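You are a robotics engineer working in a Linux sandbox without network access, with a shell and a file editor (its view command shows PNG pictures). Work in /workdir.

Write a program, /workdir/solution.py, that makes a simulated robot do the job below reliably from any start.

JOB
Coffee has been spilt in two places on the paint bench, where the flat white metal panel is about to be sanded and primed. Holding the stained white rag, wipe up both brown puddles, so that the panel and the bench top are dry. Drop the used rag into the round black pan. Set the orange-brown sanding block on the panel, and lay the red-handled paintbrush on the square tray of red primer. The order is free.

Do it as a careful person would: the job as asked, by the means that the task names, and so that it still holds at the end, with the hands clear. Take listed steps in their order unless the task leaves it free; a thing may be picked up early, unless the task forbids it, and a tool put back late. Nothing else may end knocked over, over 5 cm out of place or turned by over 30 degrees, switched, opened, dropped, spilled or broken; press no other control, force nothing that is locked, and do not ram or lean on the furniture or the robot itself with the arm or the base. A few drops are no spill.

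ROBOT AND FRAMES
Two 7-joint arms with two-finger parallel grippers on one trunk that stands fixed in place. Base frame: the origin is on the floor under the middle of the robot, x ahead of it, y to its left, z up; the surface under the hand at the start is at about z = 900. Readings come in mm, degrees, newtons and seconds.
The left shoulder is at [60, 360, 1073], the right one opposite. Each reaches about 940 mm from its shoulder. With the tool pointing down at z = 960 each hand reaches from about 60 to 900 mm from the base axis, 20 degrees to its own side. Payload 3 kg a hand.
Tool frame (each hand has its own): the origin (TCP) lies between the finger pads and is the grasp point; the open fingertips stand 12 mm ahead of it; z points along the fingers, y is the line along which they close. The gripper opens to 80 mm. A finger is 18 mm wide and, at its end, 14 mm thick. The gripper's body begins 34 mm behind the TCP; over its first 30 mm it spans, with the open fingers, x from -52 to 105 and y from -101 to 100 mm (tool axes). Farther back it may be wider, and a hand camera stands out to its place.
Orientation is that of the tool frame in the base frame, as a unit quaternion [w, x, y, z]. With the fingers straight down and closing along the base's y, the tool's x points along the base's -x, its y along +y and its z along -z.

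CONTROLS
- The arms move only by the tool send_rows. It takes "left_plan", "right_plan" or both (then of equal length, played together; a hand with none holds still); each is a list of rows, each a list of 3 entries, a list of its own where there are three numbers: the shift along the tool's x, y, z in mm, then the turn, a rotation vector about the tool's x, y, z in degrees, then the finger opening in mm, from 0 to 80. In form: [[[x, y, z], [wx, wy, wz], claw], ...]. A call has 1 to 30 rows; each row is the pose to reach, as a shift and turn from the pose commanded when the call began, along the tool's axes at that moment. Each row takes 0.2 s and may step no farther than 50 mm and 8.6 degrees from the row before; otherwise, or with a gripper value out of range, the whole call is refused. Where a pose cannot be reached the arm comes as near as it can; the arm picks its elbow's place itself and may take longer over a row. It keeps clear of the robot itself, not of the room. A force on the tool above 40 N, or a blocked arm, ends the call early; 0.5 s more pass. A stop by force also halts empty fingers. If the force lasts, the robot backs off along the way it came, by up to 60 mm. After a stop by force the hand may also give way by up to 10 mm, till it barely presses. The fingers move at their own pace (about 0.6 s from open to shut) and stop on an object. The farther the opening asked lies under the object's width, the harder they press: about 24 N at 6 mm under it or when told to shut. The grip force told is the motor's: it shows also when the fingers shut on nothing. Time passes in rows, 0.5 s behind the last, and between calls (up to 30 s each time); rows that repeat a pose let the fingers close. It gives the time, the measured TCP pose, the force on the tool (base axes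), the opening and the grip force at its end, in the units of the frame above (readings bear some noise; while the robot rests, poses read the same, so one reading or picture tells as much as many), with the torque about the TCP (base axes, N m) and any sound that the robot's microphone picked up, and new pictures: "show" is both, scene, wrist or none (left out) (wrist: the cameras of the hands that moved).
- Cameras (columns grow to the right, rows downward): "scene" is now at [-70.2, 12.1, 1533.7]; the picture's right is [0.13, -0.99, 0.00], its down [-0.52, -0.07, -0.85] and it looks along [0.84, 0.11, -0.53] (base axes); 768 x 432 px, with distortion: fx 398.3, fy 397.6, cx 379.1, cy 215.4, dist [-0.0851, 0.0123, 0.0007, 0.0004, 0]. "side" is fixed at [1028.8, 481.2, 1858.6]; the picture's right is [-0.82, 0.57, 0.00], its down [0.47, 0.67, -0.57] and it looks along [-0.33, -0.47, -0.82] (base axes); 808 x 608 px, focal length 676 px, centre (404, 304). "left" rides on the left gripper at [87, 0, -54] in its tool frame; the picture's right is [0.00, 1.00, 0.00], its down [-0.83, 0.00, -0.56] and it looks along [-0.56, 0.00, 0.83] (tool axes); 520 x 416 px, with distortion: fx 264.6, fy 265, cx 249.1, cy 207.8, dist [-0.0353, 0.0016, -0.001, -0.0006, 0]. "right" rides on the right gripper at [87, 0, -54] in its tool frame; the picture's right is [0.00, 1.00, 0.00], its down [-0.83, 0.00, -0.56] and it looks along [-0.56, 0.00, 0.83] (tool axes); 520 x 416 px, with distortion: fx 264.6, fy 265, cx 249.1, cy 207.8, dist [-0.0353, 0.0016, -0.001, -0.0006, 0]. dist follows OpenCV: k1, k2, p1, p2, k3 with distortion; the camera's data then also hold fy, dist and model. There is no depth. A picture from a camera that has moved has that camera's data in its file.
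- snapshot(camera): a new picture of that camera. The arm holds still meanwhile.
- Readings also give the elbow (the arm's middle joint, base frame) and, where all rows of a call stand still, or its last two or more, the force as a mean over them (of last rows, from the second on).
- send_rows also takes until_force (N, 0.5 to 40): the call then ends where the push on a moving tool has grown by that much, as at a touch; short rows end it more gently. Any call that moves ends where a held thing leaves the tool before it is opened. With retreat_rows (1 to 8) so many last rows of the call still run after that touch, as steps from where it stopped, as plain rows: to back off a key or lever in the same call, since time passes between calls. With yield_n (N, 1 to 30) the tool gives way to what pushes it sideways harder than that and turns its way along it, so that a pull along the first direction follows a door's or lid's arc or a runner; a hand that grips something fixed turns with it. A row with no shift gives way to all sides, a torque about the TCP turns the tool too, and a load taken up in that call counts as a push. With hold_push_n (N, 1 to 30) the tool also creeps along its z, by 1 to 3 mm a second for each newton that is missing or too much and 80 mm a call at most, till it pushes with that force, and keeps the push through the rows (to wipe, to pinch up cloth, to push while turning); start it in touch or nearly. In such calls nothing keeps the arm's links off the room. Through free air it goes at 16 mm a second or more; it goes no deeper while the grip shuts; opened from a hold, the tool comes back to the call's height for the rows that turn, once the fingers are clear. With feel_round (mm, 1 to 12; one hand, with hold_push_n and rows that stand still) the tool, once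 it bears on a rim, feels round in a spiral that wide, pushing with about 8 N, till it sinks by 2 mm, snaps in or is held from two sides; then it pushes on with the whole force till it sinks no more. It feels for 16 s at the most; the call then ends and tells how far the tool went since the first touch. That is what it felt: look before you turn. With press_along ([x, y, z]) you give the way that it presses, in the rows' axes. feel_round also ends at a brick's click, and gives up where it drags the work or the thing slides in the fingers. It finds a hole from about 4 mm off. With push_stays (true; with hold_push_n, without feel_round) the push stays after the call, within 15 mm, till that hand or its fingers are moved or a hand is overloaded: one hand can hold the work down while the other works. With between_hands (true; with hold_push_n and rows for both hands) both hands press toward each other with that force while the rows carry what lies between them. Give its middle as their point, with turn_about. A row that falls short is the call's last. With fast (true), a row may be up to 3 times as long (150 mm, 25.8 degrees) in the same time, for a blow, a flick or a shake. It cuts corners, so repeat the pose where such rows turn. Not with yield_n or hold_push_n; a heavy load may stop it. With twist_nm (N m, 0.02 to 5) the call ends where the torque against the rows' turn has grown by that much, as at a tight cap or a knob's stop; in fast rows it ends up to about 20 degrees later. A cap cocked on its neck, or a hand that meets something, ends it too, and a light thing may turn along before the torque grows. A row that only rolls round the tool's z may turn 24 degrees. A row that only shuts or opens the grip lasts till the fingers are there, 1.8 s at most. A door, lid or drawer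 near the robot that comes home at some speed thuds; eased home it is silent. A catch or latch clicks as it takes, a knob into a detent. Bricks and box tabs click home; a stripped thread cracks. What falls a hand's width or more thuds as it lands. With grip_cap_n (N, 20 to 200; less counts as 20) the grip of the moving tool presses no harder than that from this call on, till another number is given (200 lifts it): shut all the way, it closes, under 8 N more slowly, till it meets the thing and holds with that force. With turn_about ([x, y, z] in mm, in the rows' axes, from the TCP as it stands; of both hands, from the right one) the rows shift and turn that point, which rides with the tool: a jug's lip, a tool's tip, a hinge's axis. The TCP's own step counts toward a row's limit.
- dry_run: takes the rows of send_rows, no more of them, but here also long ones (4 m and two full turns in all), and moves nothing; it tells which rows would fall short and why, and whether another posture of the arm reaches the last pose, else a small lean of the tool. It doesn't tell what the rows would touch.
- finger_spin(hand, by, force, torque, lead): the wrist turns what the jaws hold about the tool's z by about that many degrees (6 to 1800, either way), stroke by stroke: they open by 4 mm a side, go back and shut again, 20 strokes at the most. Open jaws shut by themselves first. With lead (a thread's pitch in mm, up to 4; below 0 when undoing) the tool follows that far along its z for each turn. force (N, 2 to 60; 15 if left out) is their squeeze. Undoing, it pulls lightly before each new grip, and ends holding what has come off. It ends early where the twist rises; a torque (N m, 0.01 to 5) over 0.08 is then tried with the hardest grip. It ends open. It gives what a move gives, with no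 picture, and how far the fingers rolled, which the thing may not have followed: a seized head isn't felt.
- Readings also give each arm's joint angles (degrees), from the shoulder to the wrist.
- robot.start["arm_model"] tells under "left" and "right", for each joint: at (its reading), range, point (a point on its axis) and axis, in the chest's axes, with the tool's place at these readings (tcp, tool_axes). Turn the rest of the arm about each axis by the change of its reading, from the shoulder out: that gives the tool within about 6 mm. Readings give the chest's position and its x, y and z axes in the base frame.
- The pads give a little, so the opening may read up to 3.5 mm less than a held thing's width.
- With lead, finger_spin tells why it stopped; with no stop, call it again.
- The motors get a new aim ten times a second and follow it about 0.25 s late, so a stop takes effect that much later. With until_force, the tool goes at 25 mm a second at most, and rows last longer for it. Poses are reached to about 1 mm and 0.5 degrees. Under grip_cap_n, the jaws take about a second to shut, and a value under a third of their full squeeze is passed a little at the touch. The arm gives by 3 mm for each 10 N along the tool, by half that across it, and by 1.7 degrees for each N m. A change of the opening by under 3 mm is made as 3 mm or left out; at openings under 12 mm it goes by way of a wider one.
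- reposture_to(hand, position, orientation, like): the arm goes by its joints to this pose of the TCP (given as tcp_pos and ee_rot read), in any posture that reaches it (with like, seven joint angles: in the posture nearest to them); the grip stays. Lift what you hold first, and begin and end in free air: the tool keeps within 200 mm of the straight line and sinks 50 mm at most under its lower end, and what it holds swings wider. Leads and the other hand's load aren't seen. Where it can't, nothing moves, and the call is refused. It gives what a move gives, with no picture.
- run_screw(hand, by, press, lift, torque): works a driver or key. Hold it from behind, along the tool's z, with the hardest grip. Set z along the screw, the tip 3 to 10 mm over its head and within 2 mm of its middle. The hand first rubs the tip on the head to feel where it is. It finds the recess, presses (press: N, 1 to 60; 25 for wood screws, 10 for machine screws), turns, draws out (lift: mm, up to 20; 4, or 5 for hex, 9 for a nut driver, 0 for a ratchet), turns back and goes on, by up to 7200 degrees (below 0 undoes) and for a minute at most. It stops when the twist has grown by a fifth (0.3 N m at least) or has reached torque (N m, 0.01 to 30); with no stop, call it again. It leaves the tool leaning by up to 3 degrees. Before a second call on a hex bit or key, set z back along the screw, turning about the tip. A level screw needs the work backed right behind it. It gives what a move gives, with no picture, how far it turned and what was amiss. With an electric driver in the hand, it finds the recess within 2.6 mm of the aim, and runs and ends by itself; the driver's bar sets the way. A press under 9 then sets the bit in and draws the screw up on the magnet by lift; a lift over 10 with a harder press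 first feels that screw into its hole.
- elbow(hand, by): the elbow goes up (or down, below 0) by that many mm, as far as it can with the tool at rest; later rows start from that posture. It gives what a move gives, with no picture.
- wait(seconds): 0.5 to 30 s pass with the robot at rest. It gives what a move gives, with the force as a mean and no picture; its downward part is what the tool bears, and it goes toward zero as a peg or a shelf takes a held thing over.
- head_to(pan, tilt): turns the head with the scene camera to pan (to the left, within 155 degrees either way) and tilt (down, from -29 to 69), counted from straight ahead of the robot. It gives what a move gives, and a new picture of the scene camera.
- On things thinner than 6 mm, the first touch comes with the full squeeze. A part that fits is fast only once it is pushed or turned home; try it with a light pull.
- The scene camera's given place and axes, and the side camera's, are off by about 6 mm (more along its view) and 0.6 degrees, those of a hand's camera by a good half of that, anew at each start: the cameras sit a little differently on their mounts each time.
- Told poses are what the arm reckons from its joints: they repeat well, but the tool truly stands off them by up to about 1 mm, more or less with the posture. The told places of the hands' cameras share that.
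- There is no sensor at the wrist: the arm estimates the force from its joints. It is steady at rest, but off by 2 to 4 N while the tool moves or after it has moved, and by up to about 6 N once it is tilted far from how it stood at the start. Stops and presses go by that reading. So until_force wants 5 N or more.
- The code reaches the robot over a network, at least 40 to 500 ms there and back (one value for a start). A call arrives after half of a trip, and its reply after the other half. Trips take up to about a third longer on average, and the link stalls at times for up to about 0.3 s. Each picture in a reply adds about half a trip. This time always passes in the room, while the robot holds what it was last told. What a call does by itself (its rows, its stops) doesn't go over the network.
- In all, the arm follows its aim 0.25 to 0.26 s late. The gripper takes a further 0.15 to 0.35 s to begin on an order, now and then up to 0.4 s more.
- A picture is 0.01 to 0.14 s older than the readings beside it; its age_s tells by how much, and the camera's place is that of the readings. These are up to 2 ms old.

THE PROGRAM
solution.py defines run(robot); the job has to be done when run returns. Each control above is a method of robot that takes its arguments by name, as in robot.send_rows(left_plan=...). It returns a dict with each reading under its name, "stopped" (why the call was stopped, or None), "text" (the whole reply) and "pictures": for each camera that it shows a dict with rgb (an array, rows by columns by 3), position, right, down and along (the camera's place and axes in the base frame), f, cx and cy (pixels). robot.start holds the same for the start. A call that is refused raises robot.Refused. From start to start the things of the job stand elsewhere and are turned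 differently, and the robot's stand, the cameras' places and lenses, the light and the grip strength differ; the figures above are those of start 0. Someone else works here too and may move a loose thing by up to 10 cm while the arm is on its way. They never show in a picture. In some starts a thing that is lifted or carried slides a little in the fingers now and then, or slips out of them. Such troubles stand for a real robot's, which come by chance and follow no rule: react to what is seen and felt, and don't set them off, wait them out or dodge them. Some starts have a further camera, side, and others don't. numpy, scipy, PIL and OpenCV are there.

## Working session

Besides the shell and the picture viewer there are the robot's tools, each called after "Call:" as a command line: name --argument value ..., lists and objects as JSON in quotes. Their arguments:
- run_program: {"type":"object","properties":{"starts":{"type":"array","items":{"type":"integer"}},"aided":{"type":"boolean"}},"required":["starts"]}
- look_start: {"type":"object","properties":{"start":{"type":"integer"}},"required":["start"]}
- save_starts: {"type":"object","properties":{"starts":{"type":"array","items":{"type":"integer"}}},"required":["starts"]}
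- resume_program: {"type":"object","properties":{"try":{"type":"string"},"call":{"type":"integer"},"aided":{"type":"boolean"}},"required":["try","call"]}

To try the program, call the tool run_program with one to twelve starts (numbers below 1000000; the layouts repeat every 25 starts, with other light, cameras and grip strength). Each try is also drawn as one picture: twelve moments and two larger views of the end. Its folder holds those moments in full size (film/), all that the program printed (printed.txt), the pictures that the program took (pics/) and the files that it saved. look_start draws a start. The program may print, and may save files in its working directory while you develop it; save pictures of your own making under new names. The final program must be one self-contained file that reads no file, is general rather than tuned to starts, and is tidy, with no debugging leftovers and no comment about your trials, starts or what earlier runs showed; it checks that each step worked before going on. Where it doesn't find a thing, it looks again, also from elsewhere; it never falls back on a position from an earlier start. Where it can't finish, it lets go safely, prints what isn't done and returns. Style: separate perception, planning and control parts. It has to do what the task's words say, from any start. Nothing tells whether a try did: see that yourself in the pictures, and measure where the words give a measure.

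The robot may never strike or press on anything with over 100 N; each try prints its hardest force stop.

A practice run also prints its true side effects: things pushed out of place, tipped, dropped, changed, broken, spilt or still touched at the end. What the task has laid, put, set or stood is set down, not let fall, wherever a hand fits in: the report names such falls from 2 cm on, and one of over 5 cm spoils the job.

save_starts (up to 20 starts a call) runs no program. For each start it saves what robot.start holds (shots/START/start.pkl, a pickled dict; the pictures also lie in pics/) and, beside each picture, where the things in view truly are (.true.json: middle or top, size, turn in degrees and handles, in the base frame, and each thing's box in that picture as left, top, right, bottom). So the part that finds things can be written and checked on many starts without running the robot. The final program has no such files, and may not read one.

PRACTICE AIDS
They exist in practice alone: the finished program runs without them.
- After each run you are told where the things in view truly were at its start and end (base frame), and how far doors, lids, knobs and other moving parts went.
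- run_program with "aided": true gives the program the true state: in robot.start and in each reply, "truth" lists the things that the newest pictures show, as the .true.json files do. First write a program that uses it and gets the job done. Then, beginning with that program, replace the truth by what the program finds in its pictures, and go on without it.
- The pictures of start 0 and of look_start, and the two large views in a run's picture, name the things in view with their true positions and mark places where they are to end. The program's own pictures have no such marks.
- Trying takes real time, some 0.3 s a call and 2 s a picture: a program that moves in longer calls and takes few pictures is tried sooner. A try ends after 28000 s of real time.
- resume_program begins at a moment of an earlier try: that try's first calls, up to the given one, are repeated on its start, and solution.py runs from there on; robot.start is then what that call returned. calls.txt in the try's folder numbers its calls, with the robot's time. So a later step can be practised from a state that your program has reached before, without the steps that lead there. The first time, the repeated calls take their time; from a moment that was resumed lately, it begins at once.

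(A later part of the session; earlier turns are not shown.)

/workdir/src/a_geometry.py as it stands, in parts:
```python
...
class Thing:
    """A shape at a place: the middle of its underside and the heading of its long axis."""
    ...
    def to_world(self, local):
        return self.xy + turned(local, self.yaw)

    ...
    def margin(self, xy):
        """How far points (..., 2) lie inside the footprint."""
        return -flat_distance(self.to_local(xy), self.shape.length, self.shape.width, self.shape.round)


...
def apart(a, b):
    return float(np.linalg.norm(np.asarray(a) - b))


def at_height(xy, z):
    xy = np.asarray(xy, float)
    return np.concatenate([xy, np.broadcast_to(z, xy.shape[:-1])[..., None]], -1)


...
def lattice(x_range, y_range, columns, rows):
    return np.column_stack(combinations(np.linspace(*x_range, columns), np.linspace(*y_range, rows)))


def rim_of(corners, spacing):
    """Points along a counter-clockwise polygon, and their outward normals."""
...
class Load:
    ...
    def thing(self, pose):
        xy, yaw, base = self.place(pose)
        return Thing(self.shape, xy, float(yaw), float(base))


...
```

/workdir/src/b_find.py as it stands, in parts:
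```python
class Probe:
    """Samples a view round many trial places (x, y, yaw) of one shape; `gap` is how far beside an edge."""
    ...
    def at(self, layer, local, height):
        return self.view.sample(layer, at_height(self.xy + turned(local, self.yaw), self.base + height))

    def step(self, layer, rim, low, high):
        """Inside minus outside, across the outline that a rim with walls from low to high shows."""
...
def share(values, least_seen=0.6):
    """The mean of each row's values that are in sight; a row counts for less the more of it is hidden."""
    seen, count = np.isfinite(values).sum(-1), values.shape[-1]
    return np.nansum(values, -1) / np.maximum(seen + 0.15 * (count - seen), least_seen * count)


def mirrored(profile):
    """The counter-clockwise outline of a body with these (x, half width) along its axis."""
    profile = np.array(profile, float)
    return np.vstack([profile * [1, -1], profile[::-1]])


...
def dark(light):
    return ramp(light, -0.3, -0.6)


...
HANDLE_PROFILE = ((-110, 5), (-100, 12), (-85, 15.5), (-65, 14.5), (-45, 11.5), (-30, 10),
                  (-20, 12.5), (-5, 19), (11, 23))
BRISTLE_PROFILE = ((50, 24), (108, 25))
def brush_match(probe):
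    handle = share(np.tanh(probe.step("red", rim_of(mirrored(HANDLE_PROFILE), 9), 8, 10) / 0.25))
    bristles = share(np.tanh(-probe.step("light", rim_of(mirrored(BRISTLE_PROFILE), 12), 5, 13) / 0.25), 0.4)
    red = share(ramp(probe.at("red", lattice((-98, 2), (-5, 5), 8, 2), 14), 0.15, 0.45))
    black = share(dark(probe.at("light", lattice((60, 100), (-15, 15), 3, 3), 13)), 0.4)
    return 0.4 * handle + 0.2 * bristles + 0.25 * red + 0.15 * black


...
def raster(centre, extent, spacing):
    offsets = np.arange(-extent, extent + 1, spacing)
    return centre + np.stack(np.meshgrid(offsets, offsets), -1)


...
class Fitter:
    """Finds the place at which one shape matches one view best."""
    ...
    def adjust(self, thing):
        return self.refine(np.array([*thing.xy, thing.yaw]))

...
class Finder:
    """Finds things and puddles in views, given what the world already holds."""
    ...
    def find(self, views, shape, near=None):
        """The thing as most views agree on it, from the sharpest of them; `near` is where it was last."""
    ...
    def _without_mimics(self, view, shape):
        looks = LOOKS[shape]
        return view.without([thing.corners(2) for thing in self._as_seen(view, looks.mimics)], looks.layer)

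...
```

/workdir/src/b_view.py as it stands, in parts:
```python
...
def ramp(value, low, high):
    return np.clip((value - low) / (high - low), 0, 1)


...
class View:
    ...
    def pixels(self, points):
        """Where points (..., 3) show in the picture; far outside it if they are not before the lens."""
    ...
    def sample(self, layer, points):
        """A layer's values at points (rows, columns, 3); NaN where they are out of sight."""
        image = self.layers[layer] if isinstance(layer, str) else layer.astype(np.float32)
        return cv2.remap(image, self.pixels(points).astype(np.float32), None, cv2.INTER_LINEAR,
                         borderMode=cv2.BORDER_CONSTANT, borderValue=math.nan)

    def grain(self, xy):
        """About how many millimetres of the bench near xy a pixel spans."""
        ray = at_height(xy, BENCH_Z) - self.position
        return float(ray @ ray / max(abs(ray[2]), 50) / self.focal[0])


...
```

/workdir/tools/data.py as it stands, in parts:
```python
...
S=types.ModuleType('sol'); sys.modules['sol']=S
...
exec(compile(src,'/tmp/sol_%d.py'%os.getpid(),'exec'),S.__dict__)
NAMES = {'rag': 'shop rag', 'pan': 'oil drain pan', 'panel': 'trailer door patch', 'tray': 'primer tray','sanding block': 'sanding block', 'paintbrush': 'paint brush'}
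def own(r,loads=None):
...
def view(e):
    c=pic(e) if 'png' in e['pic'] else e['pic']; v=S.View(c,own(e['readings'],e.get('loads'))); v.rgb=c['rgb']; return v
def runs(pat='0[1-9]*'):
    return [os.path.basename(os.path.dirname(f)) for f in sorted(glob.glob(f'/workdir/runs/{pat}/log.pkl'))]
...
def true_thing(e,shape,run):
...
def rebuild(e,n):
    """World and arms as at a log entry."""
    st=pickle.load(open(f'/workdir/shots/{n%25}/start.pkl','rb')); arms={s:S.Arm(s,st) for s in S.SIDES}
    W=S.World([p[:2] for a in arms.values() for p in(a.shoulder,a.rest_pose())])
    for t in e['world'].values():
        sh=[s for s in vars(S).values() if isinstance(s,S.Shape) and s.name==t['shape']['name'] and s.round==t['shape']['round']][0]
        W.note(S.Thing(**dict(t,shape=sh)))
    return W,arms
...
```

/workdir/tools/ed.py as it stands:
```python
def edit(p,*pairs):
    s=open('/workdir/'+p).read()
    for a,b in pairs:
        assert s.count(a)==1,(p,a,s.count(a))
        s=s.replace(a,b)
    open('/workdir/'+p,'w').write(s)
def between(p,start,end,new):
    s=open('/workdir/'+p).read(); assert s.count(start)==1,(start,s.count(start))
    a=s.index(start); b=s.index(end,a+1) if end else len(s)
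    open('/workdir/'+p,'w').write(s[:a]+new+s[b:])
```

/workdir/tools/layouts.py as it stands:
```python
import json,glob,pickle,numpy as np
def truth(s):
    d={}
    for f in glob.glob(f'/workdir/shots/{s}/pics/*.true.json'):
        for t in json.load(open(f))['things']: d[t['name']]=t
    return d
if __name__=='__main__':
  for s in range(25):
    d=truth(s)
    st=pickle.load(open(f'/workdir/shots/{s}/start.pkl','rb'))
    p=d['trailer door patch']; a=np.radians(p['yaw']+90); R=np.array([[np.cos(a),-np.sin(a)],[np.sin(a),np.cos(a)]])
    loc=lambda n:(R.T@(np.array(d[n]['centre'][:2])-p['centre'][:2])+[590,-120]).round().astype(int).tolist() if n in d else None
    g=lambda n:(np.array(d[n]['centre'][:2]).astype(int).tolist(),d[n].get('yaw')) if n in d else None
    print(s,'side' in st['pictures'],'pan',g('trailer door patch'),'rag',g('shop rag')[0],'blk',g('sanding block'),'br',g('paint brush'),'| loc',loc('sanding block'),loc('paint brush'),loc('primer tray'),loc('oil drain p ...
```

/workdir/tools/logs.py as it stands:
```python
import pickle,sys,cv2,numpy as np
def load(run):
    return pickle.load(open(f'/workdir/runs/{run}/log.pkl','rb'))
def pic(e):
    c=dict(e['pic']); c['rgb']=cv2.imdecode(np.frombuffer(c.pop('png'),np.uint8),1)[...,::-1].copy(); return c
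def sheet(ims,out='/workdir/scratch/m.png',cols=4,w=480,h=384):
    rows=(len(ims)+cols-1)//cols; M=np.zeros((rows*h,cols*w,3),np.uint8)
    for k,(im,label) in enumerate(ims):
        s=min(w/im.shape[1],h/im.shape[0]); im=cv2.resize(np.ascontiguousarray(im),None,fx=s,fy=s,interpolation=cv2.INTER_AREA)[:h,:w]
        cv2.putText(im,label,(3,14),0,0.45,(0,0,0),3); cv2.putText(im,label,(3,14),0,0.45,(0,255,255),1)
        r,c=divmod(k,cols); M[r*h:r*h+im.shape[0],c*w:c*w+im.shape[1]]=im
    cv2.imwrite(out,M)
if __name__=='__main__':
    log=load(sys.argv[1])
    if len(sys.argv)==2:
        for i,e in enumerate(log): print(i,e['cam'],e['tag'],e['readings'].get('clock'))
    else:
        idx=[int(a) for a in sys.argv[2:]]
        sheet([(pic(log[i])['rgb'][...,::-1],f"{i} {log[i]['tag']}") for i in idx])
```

View /workdir/scratch/m.png

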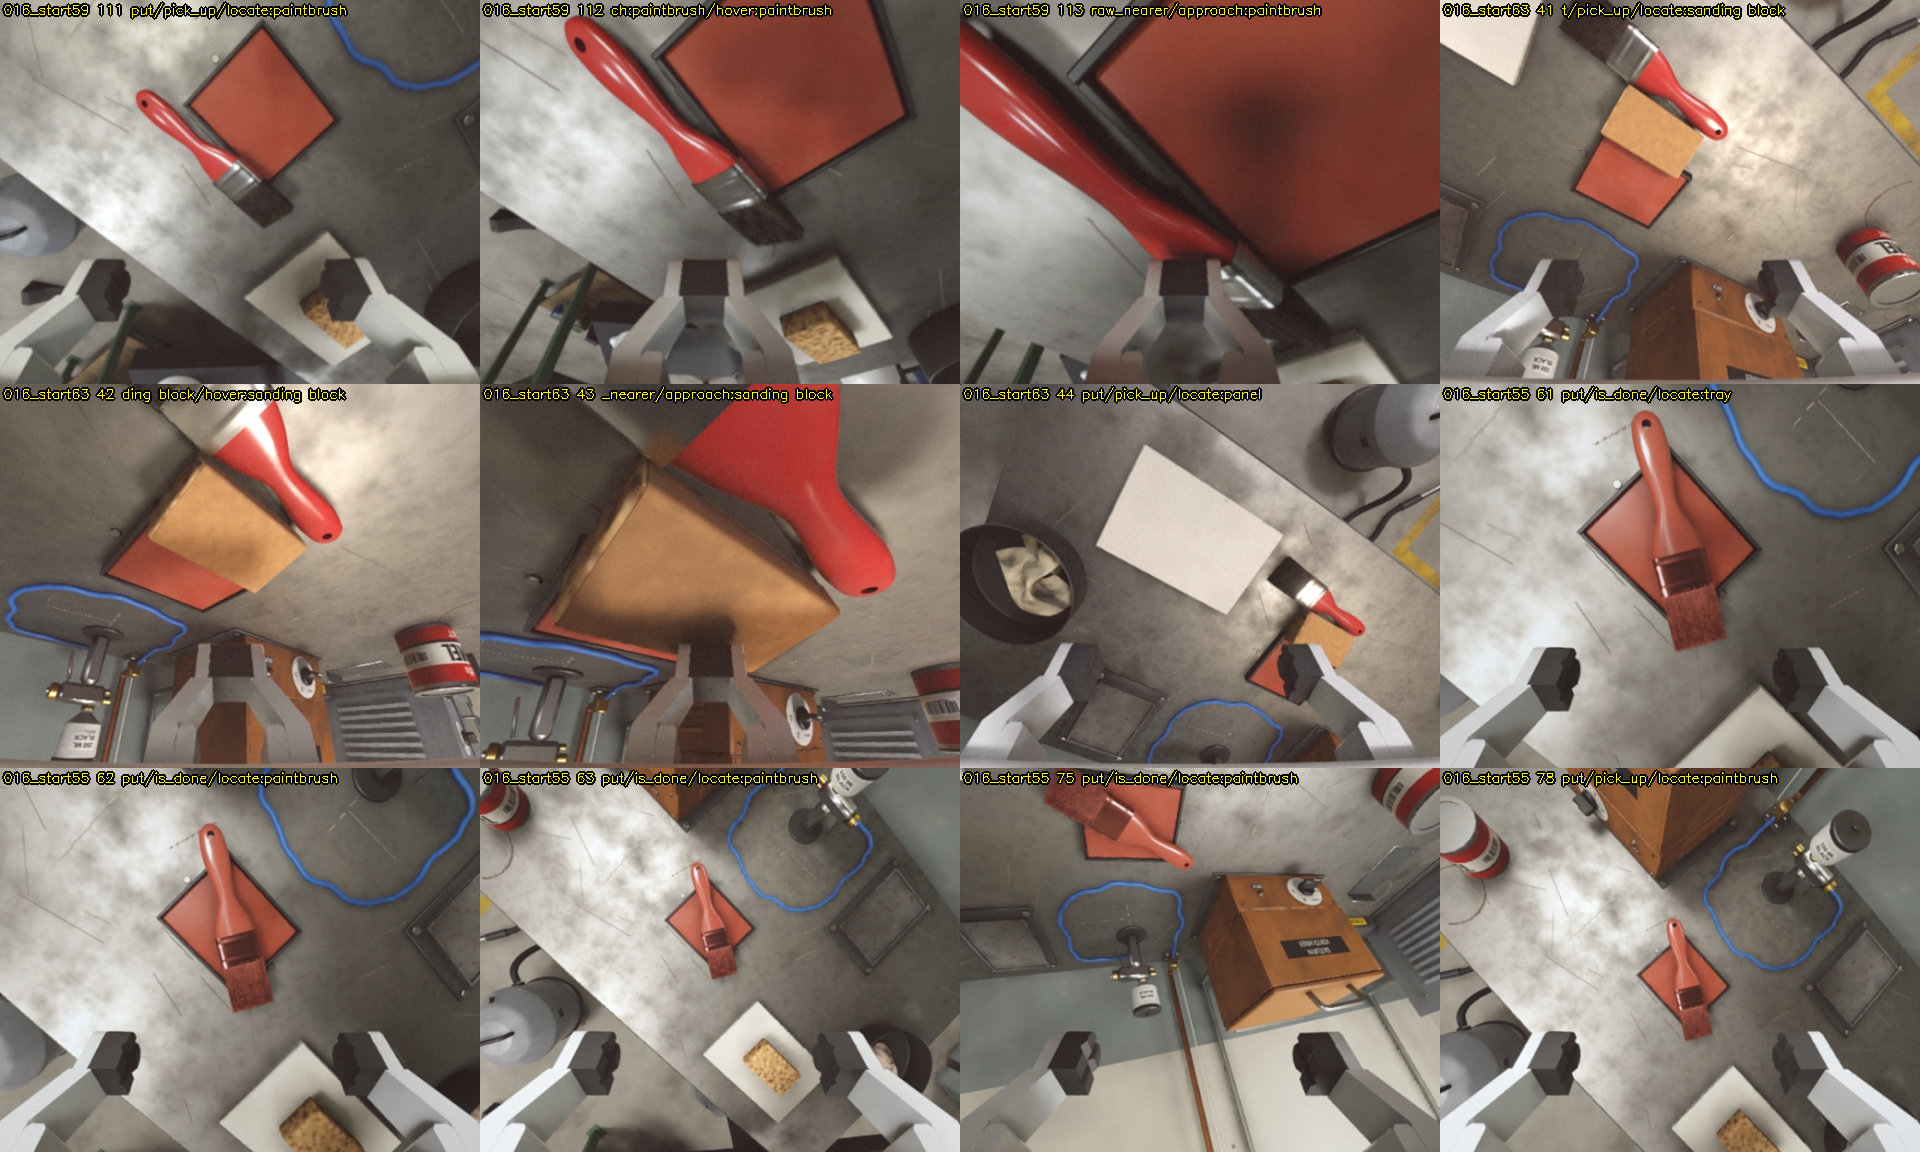

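```bash
cd /workdir; export OMP_NUM_THREADS=1; cat > scratch/ev9.py <<'EOF'
import sys; sys.path.insert(0,'tools')
from data import *
np.set_printoptions(suppress=True,precision=2)
ims=[]
def parts(v,t):
    probe=S.Probe(v,np.array([[*t.xy,t.yaw]]),t.base,max(4.5,0.9*v.grain(t.xy)))
    out=[S.share(np.tanh(probe.step("red", S.rim_of(S.mirrored(S.HANDLE_PROFILE), 9), 8, 10) / 0.25)),
     S.share(np.tanh(-probe.step("light", S.rim_of(S.mirrored(S.BRISTLE_PROFILE), 12), 5, 13) / 0.25), 0.4),
     S.share(S.ramp(probe.at("red", S.lattice((-98, 2), (-5, 5), 8, 2), 14), 0.15, 0.45)),
     S.share(S.dark(probe.at("light", S.lattice((60, 100), (-15, 15), 3, 3), 13)), 0.4)]
    return np.array(out).ravel()
for run in runs('01[0-9]*')+runs('02*'):
    log=load(run); done=False
    for i,e in enumerate(log):
        if e['cam']=='scene' or 'tray' not in e['world']: continue
        pos=e['tag'].endswith('is_done/locate:paintbrush'); neg=e['tag'].endswith('pick_up/locate:tray') and not done
        if not(pos or neg): continue
        W,arms=rebuild(e,int(run.split('start')[1])); F=S.Finder(W,[a.shoulder[:2] for a in arms.values()])
        tr=true_thing(e,S.BRUSH,run); v=view(e); m=F._without_mimics(v,S.BRUSH)
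        if pos:
            if 'paint brush' not in e['now']: continue
            f=S.Fitter(m,S.BRUSH,916.).adjust(S.replace(tr,base=916.)); g=F.find([v],S.BRUSH,S.replace(tr,base=916.))
            print(run,i,'pos %.2f'%f.score,parts(m,f.thing),'err',round(S.apart(f.thing.xy,tr.xy)),'found',g and round(S.apart(g.xy,tr.xy)))
            if not any(l.startswith(run) for _,l in ims): ims.append((v.rgb[...,::-1],run))
        elif W[S.TRAY].margin(tr.xy)<-60:
            done=True
            sc=[S.Fitter(m,S.BRUSH,916.).adjust(S.Thing(S.BRUSH,W[S.TRAY].xy,y,916.)).score for y in range(0,360,45)]
            print(run,i,'     neg max %.2f'%max(sc))
sheet(ims[:24],cols=6,w=320,h=256)
EOF
python scratch/ev9.py
```

```text
010_start25 25      neg max 0.16
010_start25 31 pos 0.53 [0.45 0.2  0.62 1.  ] err 16 found 16
010_start27 27      neg max 0.17
010_start27 33 pos 0.54 [0.46 0.35 0.62 0.87] err 9 found 9
010_start32 27      neg max 0.49
010_start32 33 pos 0.61 [0.5  0.72 0.6  0.75] err 3 found 3
010_start45 27      neg max 0.30
010_start45 33 pos 0.47 [0.38 0.34 0.42 0.94] err 5 found 5
011_start26 25      neg max 0.21
011_start26 31 pos 0.55 [0.44 0.34 0.62 1.  ] err 1 found 11
011_start28 23      neg max 0.18
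011_start28 29 pos 0.52 [0.43 0.49 0.52 0.78] err 8 found 8
011_start30 25      neg max 0.20
011_start30 31 pos 0.51 [0.53 0.22 0.49 0.89] err 10 found 10
011_start31 20      neg max 0.11
011_start31 26 pos 0.51 [0.47 0.07 0.62 1.  ] err 12 found 12
011_start33 27      neg max 0.12
011_start33 33 pos 0.57 [0.38 0.56 0.7  0.84] err 40 found 40
011_start35 27      neg max 0.16
011_start35 33 pos 0.57 [0.52 0.27 0.62 1.  ] err 9 found 9
011_start36 27      neg max 0.19
011_start36 33 pos 0.53 [0.43 0.42 0.52 0.92] err 11 found 11
011_start39 27      neg max 0.18
011_start39 33 pos 0.51 [0.48 0.35 0.47 0.89] err 4 found 4
011_start41 25      neg max 0.29
011_start41 31 pos 0.63 [0.48 0.66 0.62 0.99] err 6 found 6
011_start42 31      neg max 0.13
011_start42 37 pos 0.40 [0.4  0.21 0.42 0.65] err 8 found 107
012_start50 31      neg max 0.19
012_start50 37 pos 0.52 [0.47 0.25 0.62 0.83] err 9 found 9
012_start57 29      neg max 0.58
012_start57 35 pos 0.56 [0.53 0.63 0.42 0.8 ] err 4 found 4
012_start73 30      neg max 0.15
012_start73 36 pos 0.53 [0.4  0.52 0.49 0.95] err 4 found 4
015_start51 41      neg max 0.12
015_start51 83 pos 0.58 [0.53 0.4  0.62 0.92] err 9 found 9
015_start52 38      neg max 0.42
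015_start52 69 pos 0.63 [0.53 0.55 0.62 1.  ] err 5 found 5
015_start55 37      neg max 0.14
015_start56 41      neg max 0.15
015_start56 60 pos 0.48 [0.57 0.09 0.53 0.67] err 12 found 12
015_start60 35      neg max 0.18
015_start60 71 pos 0.51 [0.26 0.5  0.62 1.  ] err 26 found 26
015_start64 35      neg max 0.15
015_start64 72 pos 0.53 [0.42 0.59 0.46 0.9 ] err 6 found 6
016_start51 36      neg max 0.12
016_start51 56 pos 0.53 [0.53 0.37 0.62 0.62] err 9 found 9
016_start52 60 pos 0.54 [0.45 0.45 0.52 0.94] err 5 found 5
016_start55 40      neg max 0.13
016_start55 62 pos 0.43 [0.46 0.2  0.36 0.76] err 17 found None
016_start55 63 pos 0.38 [0.45 0.13 0.36 0.57] err 20 found None
016_start55 69 pos 0.00 [0. 0. 0. 0.] err 0 found None
016_start55 75 pos 0.45 [0.47 0.09 0.62 0.59] err 12 found 12
016_start58 38      neg max 0.16
016_start58 45 pos 0.56 [0.53 0.43 0.48 0.95] err 6 found 6
016_start59 98      neg max 0.30
016_start63 38      neg max 0.17
016_start63 74 pos 0.49 [0.38 0.65 0.42 0.67] err 8 found 8
```

View /workdir/scratch/m.png

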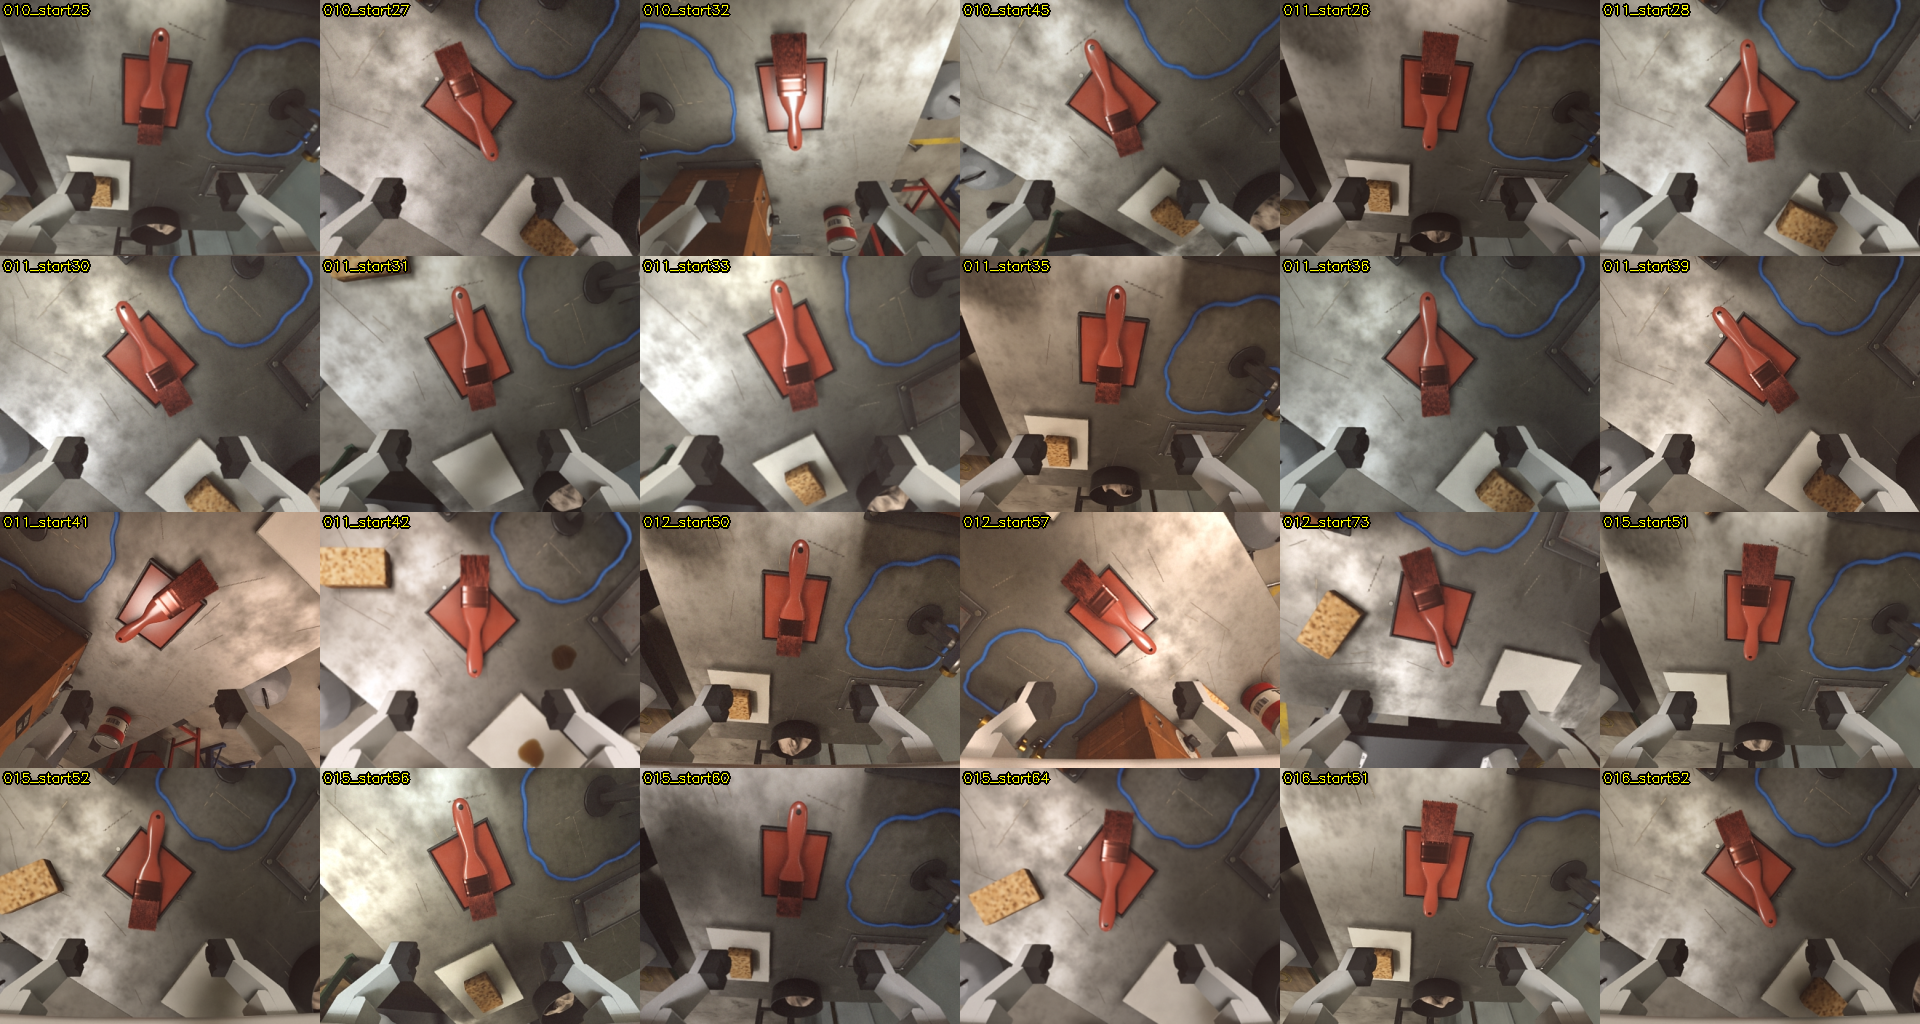

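```bash
cd /workdir; export OMP_NUM_THREADS=1; cat scratch/ev2.py | head -50; cat > scratch/e.py <<'EOF'
from ed import *
between('src/b_find.py','def brush_match','def can_match','''def brush_match(probe):
    """A red handle, and bristles that are black, or red once they have lain in the primer."""
    rim, face = rim_of(mirrored(BRISTLE_PROFILE), 12), lattice((60, 100), (-15, 15), 3, 3)
    handle = share(np.tanh(probe.step("red", rim_of(mirrored(HANDLE_PROFILE), 9), 8, 10) / 0.25), 0.45)
    red = share(ramp(probe.at("red", lattice((-98, 2), (-5, 5), 8, 2), 14), 0.15, 0.45), 0.45)
    edge = share(np.tanh(np.fmax(-probe.step("light", rim, 5, 13), probe.step("red", rim, 5, 13)) / 0.25), 0.4)
    fill = share(np.fmax(dark(probe.at("light", face, 13)), ramp(probe.at("red", face, 13), 0.15, 0.4)), 0.4)
    return 0.4 * handle + 0.25 * red + 0.2 * edge + 0.15 * fill


''')
EOF
PYTHONPATH=tools python scratch/e.py; python scratch/ev9.py | awk '/pos/{printf "%s %s %s err %s found %s | ", $1,$3,$4,$(NF-2),$NF} /neg/{printf "neg %s\n",$NF}'
```

```text
"""Survey on logs: the Finder's picks against the truth."""
import sys,time; sys.path.insert(0,'/workdir/tools')
from data import *
np.set_printoptions(precision=0,suppress=True,linewidth=200)
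SH=[[60,360],[60,-360]]
def surveys():
    for run in runs(sys.argv[1] if len(sys.argv)>1 else '0[1-9]*'):
        es=[e for e in load(run) if e['tag']=='begin/search/survey'][:5]
        yield run,es
    if len(sys.argv)>2:
        L=list(shots())
        for s in range(25): yield s,[e for k,e in L if k==s]
for run,es in surveys():
    t0=time.time(); views=[view(e) for e in es]; W=S.World(SH); F=S.Finder(W,SH); line=''
    for sh in (S.PANEL,S.TRAY,S.PAN,S.RAG,S.BLOCK,S.BRUSH,S.MIXER,S.CAN):
        th=F.find(views,sh); t=true_thing(es[-1],sh,run)
        if th: W.note(th)
        line+=' %s %s'%(sh.name[-5:],'  --   ' if th is None else '   ?   ' if t is None else '%3.0f/%3.0f'%(S.apart(th.xy,t.xy),0 if sh.round else abs(S.wrapped(th.yaw-t.yaw,S.LOOKS[sh].period))))
    print('%3s'%str(run)[-3:],line,'%.1fs'%(time.time()-t0))
    if hasattr(F,'puddles'):
        loc,_=frame(run); print('      puddles',[(np.round(S.apart(p.centre[:2],loc(590,-120) if p.centre[2]>905 else loc(790,-20))),round(p.radius)) for p in F.puddles(views)])
neg 0.15
010_start25 pos 0.71 err 13 found 13 | neg 0.16
010_start27 pos 0.60 err 8 found 8 | neg 0.47
010_start32 pos 0.72 err 3 found 3 | neg 0.38
010_start45 pos 0.56 err 4 found 4 | neg 0.22
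011_start26 pos 0.65 err 1 found 11 | neg 0.20
011_start28 pos 0.62 err 8 found 8 | neg 0.19
011_start30 pos 0.63 err 10 found 10 | neg 0.11
011_start31 pos 0.65 err 12 found 12 | neg 0.12
011_start33 pos 0.66 err 22 found 22 | neg 0.16
011_start35 pos 0.70 err 8 found 8 | neg 0.20
011_start36 pos 0.64 err 13 found 13 | neg 0.31
011_start39 pos 0.65 err 5 found 5 | neg 0.42
011_start41 pos 0.74 err 6 found 6 | neg 0.10
011_start42 pos 0.52 err 8 found 106 | neg 0.19
012_start50 pos 0.69 err 9 found 9 | neg 0.48
012_start57 pos 0.67 err 4 found 4 | neg 0.15
012_start73 pos 0.60 err 11 found 11 | neg 0.13
015_start51 pos 0.70 err 9 found 9 | neg 0.42
015_start52 pos 0.74 err 5 found 5 | neg 0.14
neg 0.17
015_start56 pos 0.66 err 9 found 9 | neg 0.16
015_start60 pos 0.60 err 4 found 4 | neg 0.17
015_start64 pos 0.66 err 9 found 9 | neg 0.13
016_start51 pos 0.65 err 6 found 6 | 016_start52 pos 0.65 err 5 found 5 | neg 0.13
016_start55 pos 0.54 err 18 found 18 | 016_start55 pos 0.48 err 19 found 19 | 016_start55 pos 0.00 err 0 found None | 016_start55 pos 0.56 err 11 found 11 | neg 0.19
016_start58 pos 0.69 err 9 found 9 | neg 0.30
neg 0.18
016_start63 pos 0.57 err 8 found 8 | 
```

```bash
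cd /workdir; export OMP_NUM_THREADS=1; cat > scratch/v.py <<'EOF'
import sys; sys.path.insert(0,'tools')
from data import *
ims=[]
for run,i in (('011_start42',37),('016_start55',62),('010_start45',33),('011_start33',33)):
    log=load(run); e=log[i]
    W,arms=rebuild(e,int(run.split('start')[1])); F=S.Finder(W,[a.shoulder[:2] for a in arms.values()])
    tr=S.replace(true_thing(e,S.BRUSH,run),base=916.); v=view(e); m=F._without_mimics(v,S.BRUSH)
    g=F.find([v],S.BRUSH,tr)
    xy=S.raster(tr.xy,150,0.75)
    px=v.pixels(S.at_height(xy,925.)).astype(np.float32)
    im=cv2.remap(v.rgb[...,::-1].copy(),px,None,cv2.INTER_LINEAR)
    red=m.sample('red',S.at_height(xy,925.)); r=np.repeat((np.clip(np.nan_to_num(red,nan=0.15),0,1)*255).astype(np.uint8)[...,None],3,-1).copy()
    for t,col in((tr,(0,255,0)),(g,(255,0,0))):
        for prof in(S.HANDLE_PROFILE,S.BRISTLE_PROFILE):
            for a in(im,r): cv2.polylines(a,[np.rint((t.to_world(S.mirrored(prof))-tr.xy+150)/0.75).astype(np.int32)],True,col,1)
    ims+=[(im,run),(r,'red')]
sheet(ims,w=400,h=400)
EOF
python scratch/v.py
```

```text
(no output)
```

View /workdir/scratch/m.png

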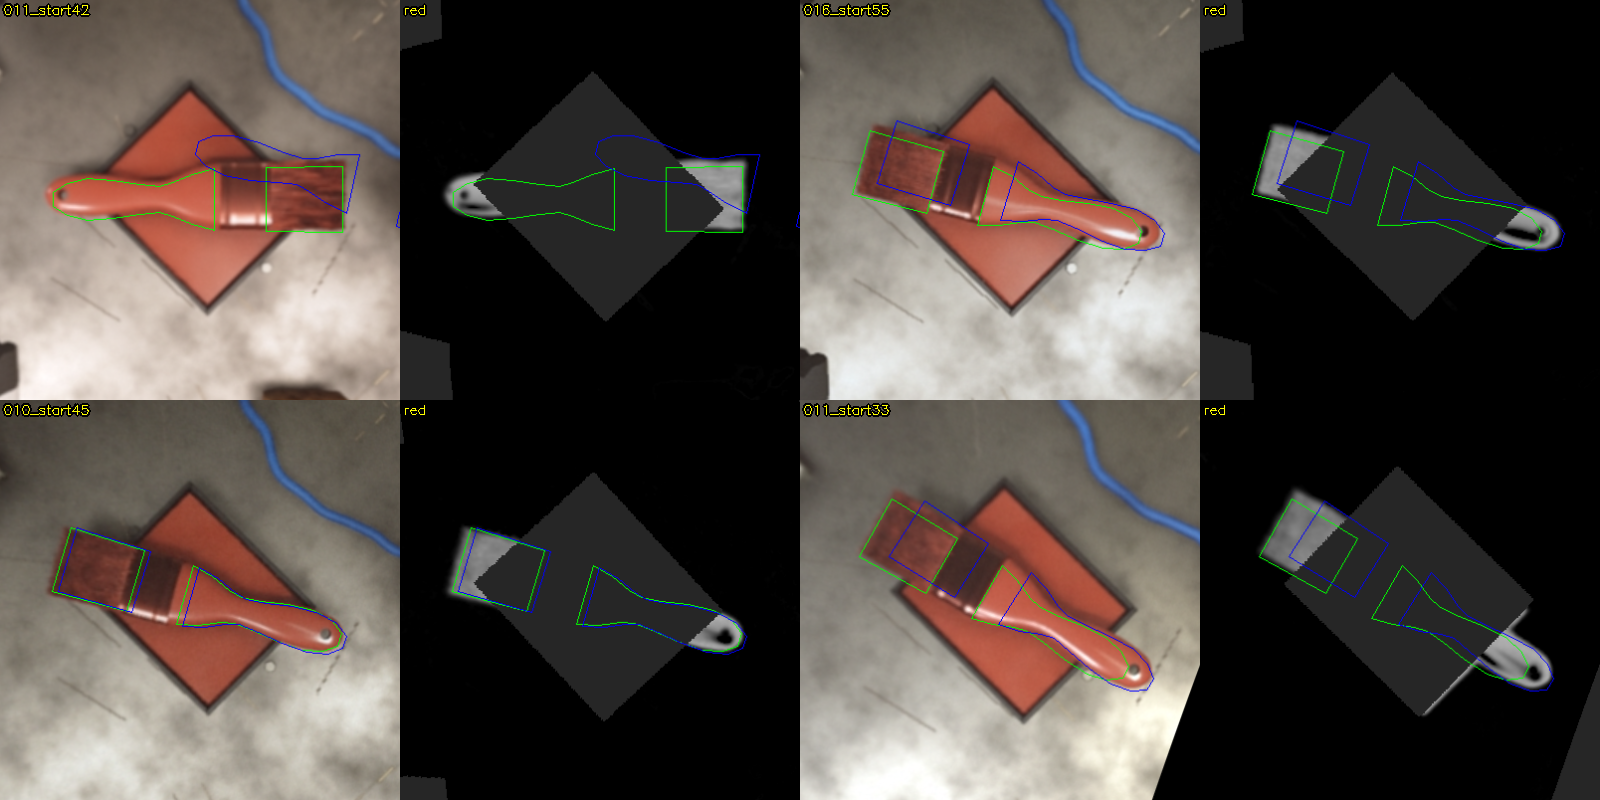

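```bash
cd /workdir; export OMP_NUM_THREADS=1; cat > scratch/e.py <<'EOF'
from ed import *
between('src/b_find.py','def brush_match','def can_match','''def clean_brush_match(probe):
    handle = share(np.tanh(probe.step("red", rim_of(mirrored(HANDLE_PROFILE), 9), 8, 10) / 0.25))
    bristles = share(np.tanh(-probe.step("light", rim_of(mirrored(BRISTLE_PROFILE), 12), 5, 13) / 0.25), 0.4)
    red = share(ramp(probe.at("red", lattice((-98, 2), (-5, 5), 8, 2), 14), 0.15, 0.45))
    black = share(dark(probe.at("light", lattice((60, 100), (-15, 15), 3, 3), 13)), 0.4)
    return 0.4 * handle + 0.2 * bristles + 0.25 * red + 0.15 * black


def coated_brush_match(probe):
    """Once the brush has lain in the primer it is red at both ends, which is all that shows beside the tray."""
    rim = rim_of(1.025 * mirrored(HANDLE_PROFILE + BRISTLE_PROFILE), 9)
    edge = share(np.tanh(probe.step("red", rim, 8, 12) / 0.25), 0.3)
    ends = [share(ramp(probe.at("red", face, 13), 0.1, 0.3), 0.3)
            for face in (lattice((-104, -50), (-7, 7), 6, 2), lattice((60, 105), (-18, 18), 6, 3))]
    return 0.6 * edge + 0.4 * np.minimum(*ends)


def brush_match(probe):
    return np.maximum(clean_brush_match(probe), coated_brush_match(probe))


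''')
EOF
PYTHONPATH=tools python scratch/e.py; python scratch/ev9.py | awk '/pos/{printf "%s %s %s err %s found %s | ", $1,$3,$4,$(NF-2),$NF} /neg/{printf "neg %s\n",$NF}'; timeout 500 python scratch/ev2.py '01[0-9]*' | grep -v puddles | cut -c1-5,70-90
```

```text
neg 0.16
010_start25 pos 0.81 err 8 found 8 | neg 0.17
010_start27 pos 0.81 err 4 found 4 | neg 0.49
010_start32 pos 0.86 err 3 found 3 | neg 0.30
010_start45 pos 0.80 err 0 found 0 | neg 0.21
011_start26 pos 0.86 err 0 found 0 | neg 0.18
011_start28 pos 0.83 err 5 found 5 | neg 0.20
011_start30 pos 0.84 err 4 found 4 | neg 0.11
011_start31 pos 0.83 err 5 found 5 | neg 0.12
011_start33 pos 0.71 err 6 found 6 | neg 0.16
011_start35 pos 0.80 err 5 found 5 | neg 0.19
011_start36 pos 0.83 err 7 found 7 | neg 0.18
011_start39 pos 0.83 err 1 found 1 | neg 0.29
011_start41 pos 0.82 err 1 found 1 | neg 0.13
011_start42 pos 0.77 err 4 found 4 | neg 0.19
012_start50 pos 0.83 err 8 found 8 | neg 0.58
012_start57 pos 0.85 err 4 found 4 | neg 0.15
012_start73 pos 0.83 err 4 found 4 | neg 0.12
015_start51 pos 0.86 err 7 found 7 | neg 0.42
015_start52 pos 0.85 err 5 found 5 | neg 0.14
neg 0.15
015_start56 pos 0.81 err 6 found 6 | neg 0.18
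015_start60 pos 0.78 err 2 found 2 | neg 0.15
015_start64 pos 0.83 err 5 found 5 | neg 0.12
016_start51 pos 0.86 err 5 found 5 | 016_start52 pos 0.81 err 3 found 3 | neg 0.13
016_start55 pos 0.81 err 8 found 8 | 016_start55 pos 0.76 err 10 found 10 | 016_start55 pos 0.00 err 0 found None | 016_start55 pos 0.80 err 7 found 7 | neg 0.16
016_start58 pos 0.84 err 5 found 5 | neg 0.30
neg 0.27
016_start63 pos 0.49 err 8 found 8 | t25   brush   9/  0 mixer 
t27   brush   2/  2 mixer 
t32   brush   3/  0 mixer 
t45   brush   4/  0 mixer 
t26   brush   2/  0 mixer 
t28   brush   3/  0 mixer 
t30   brush   3/  1 mixer 
t31   brush   7/  1 mixer 
t33   brush   7/  1 mixer 
t35   brush   9/  1 mixer 
t36   brush   4/  1 mixer 
t39   brush   6/  0 mixer 
t41   brush   9/  1 mixer 
t42   brush   5/  0 mixer 
t50   brush   8/  0 mixer 
t57   brush   4/  0 mixer 
t73   brush   1/  1 mixer 
t51   brush   2/  0 mixer 
t53   brush   6/  0 mixer 
t82   brush   6/  1 mixer 
t51   brush   1/  0 mixer 
t54   brush   2/  1 mixer 
t62   brush   7/  1 mixer 
t51   brush   1/  0 mixer 
t52   brush   6/  2 mixer 
t55   brush   7/  1 mixer 
t56   brush   8/  1 mixer 
t60   brush   7/  1 mixer 
t64   brush   6/  0 mixer 
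t51   brush   2/  1 mixer 
t52   brush   6/  2 mixer 
t55   brush   7/  1 mixer 
t58   brush   5/  1 mixer 
t59   brush  12/  1 mixer 
t63   brush   8/  0 mixer 
```

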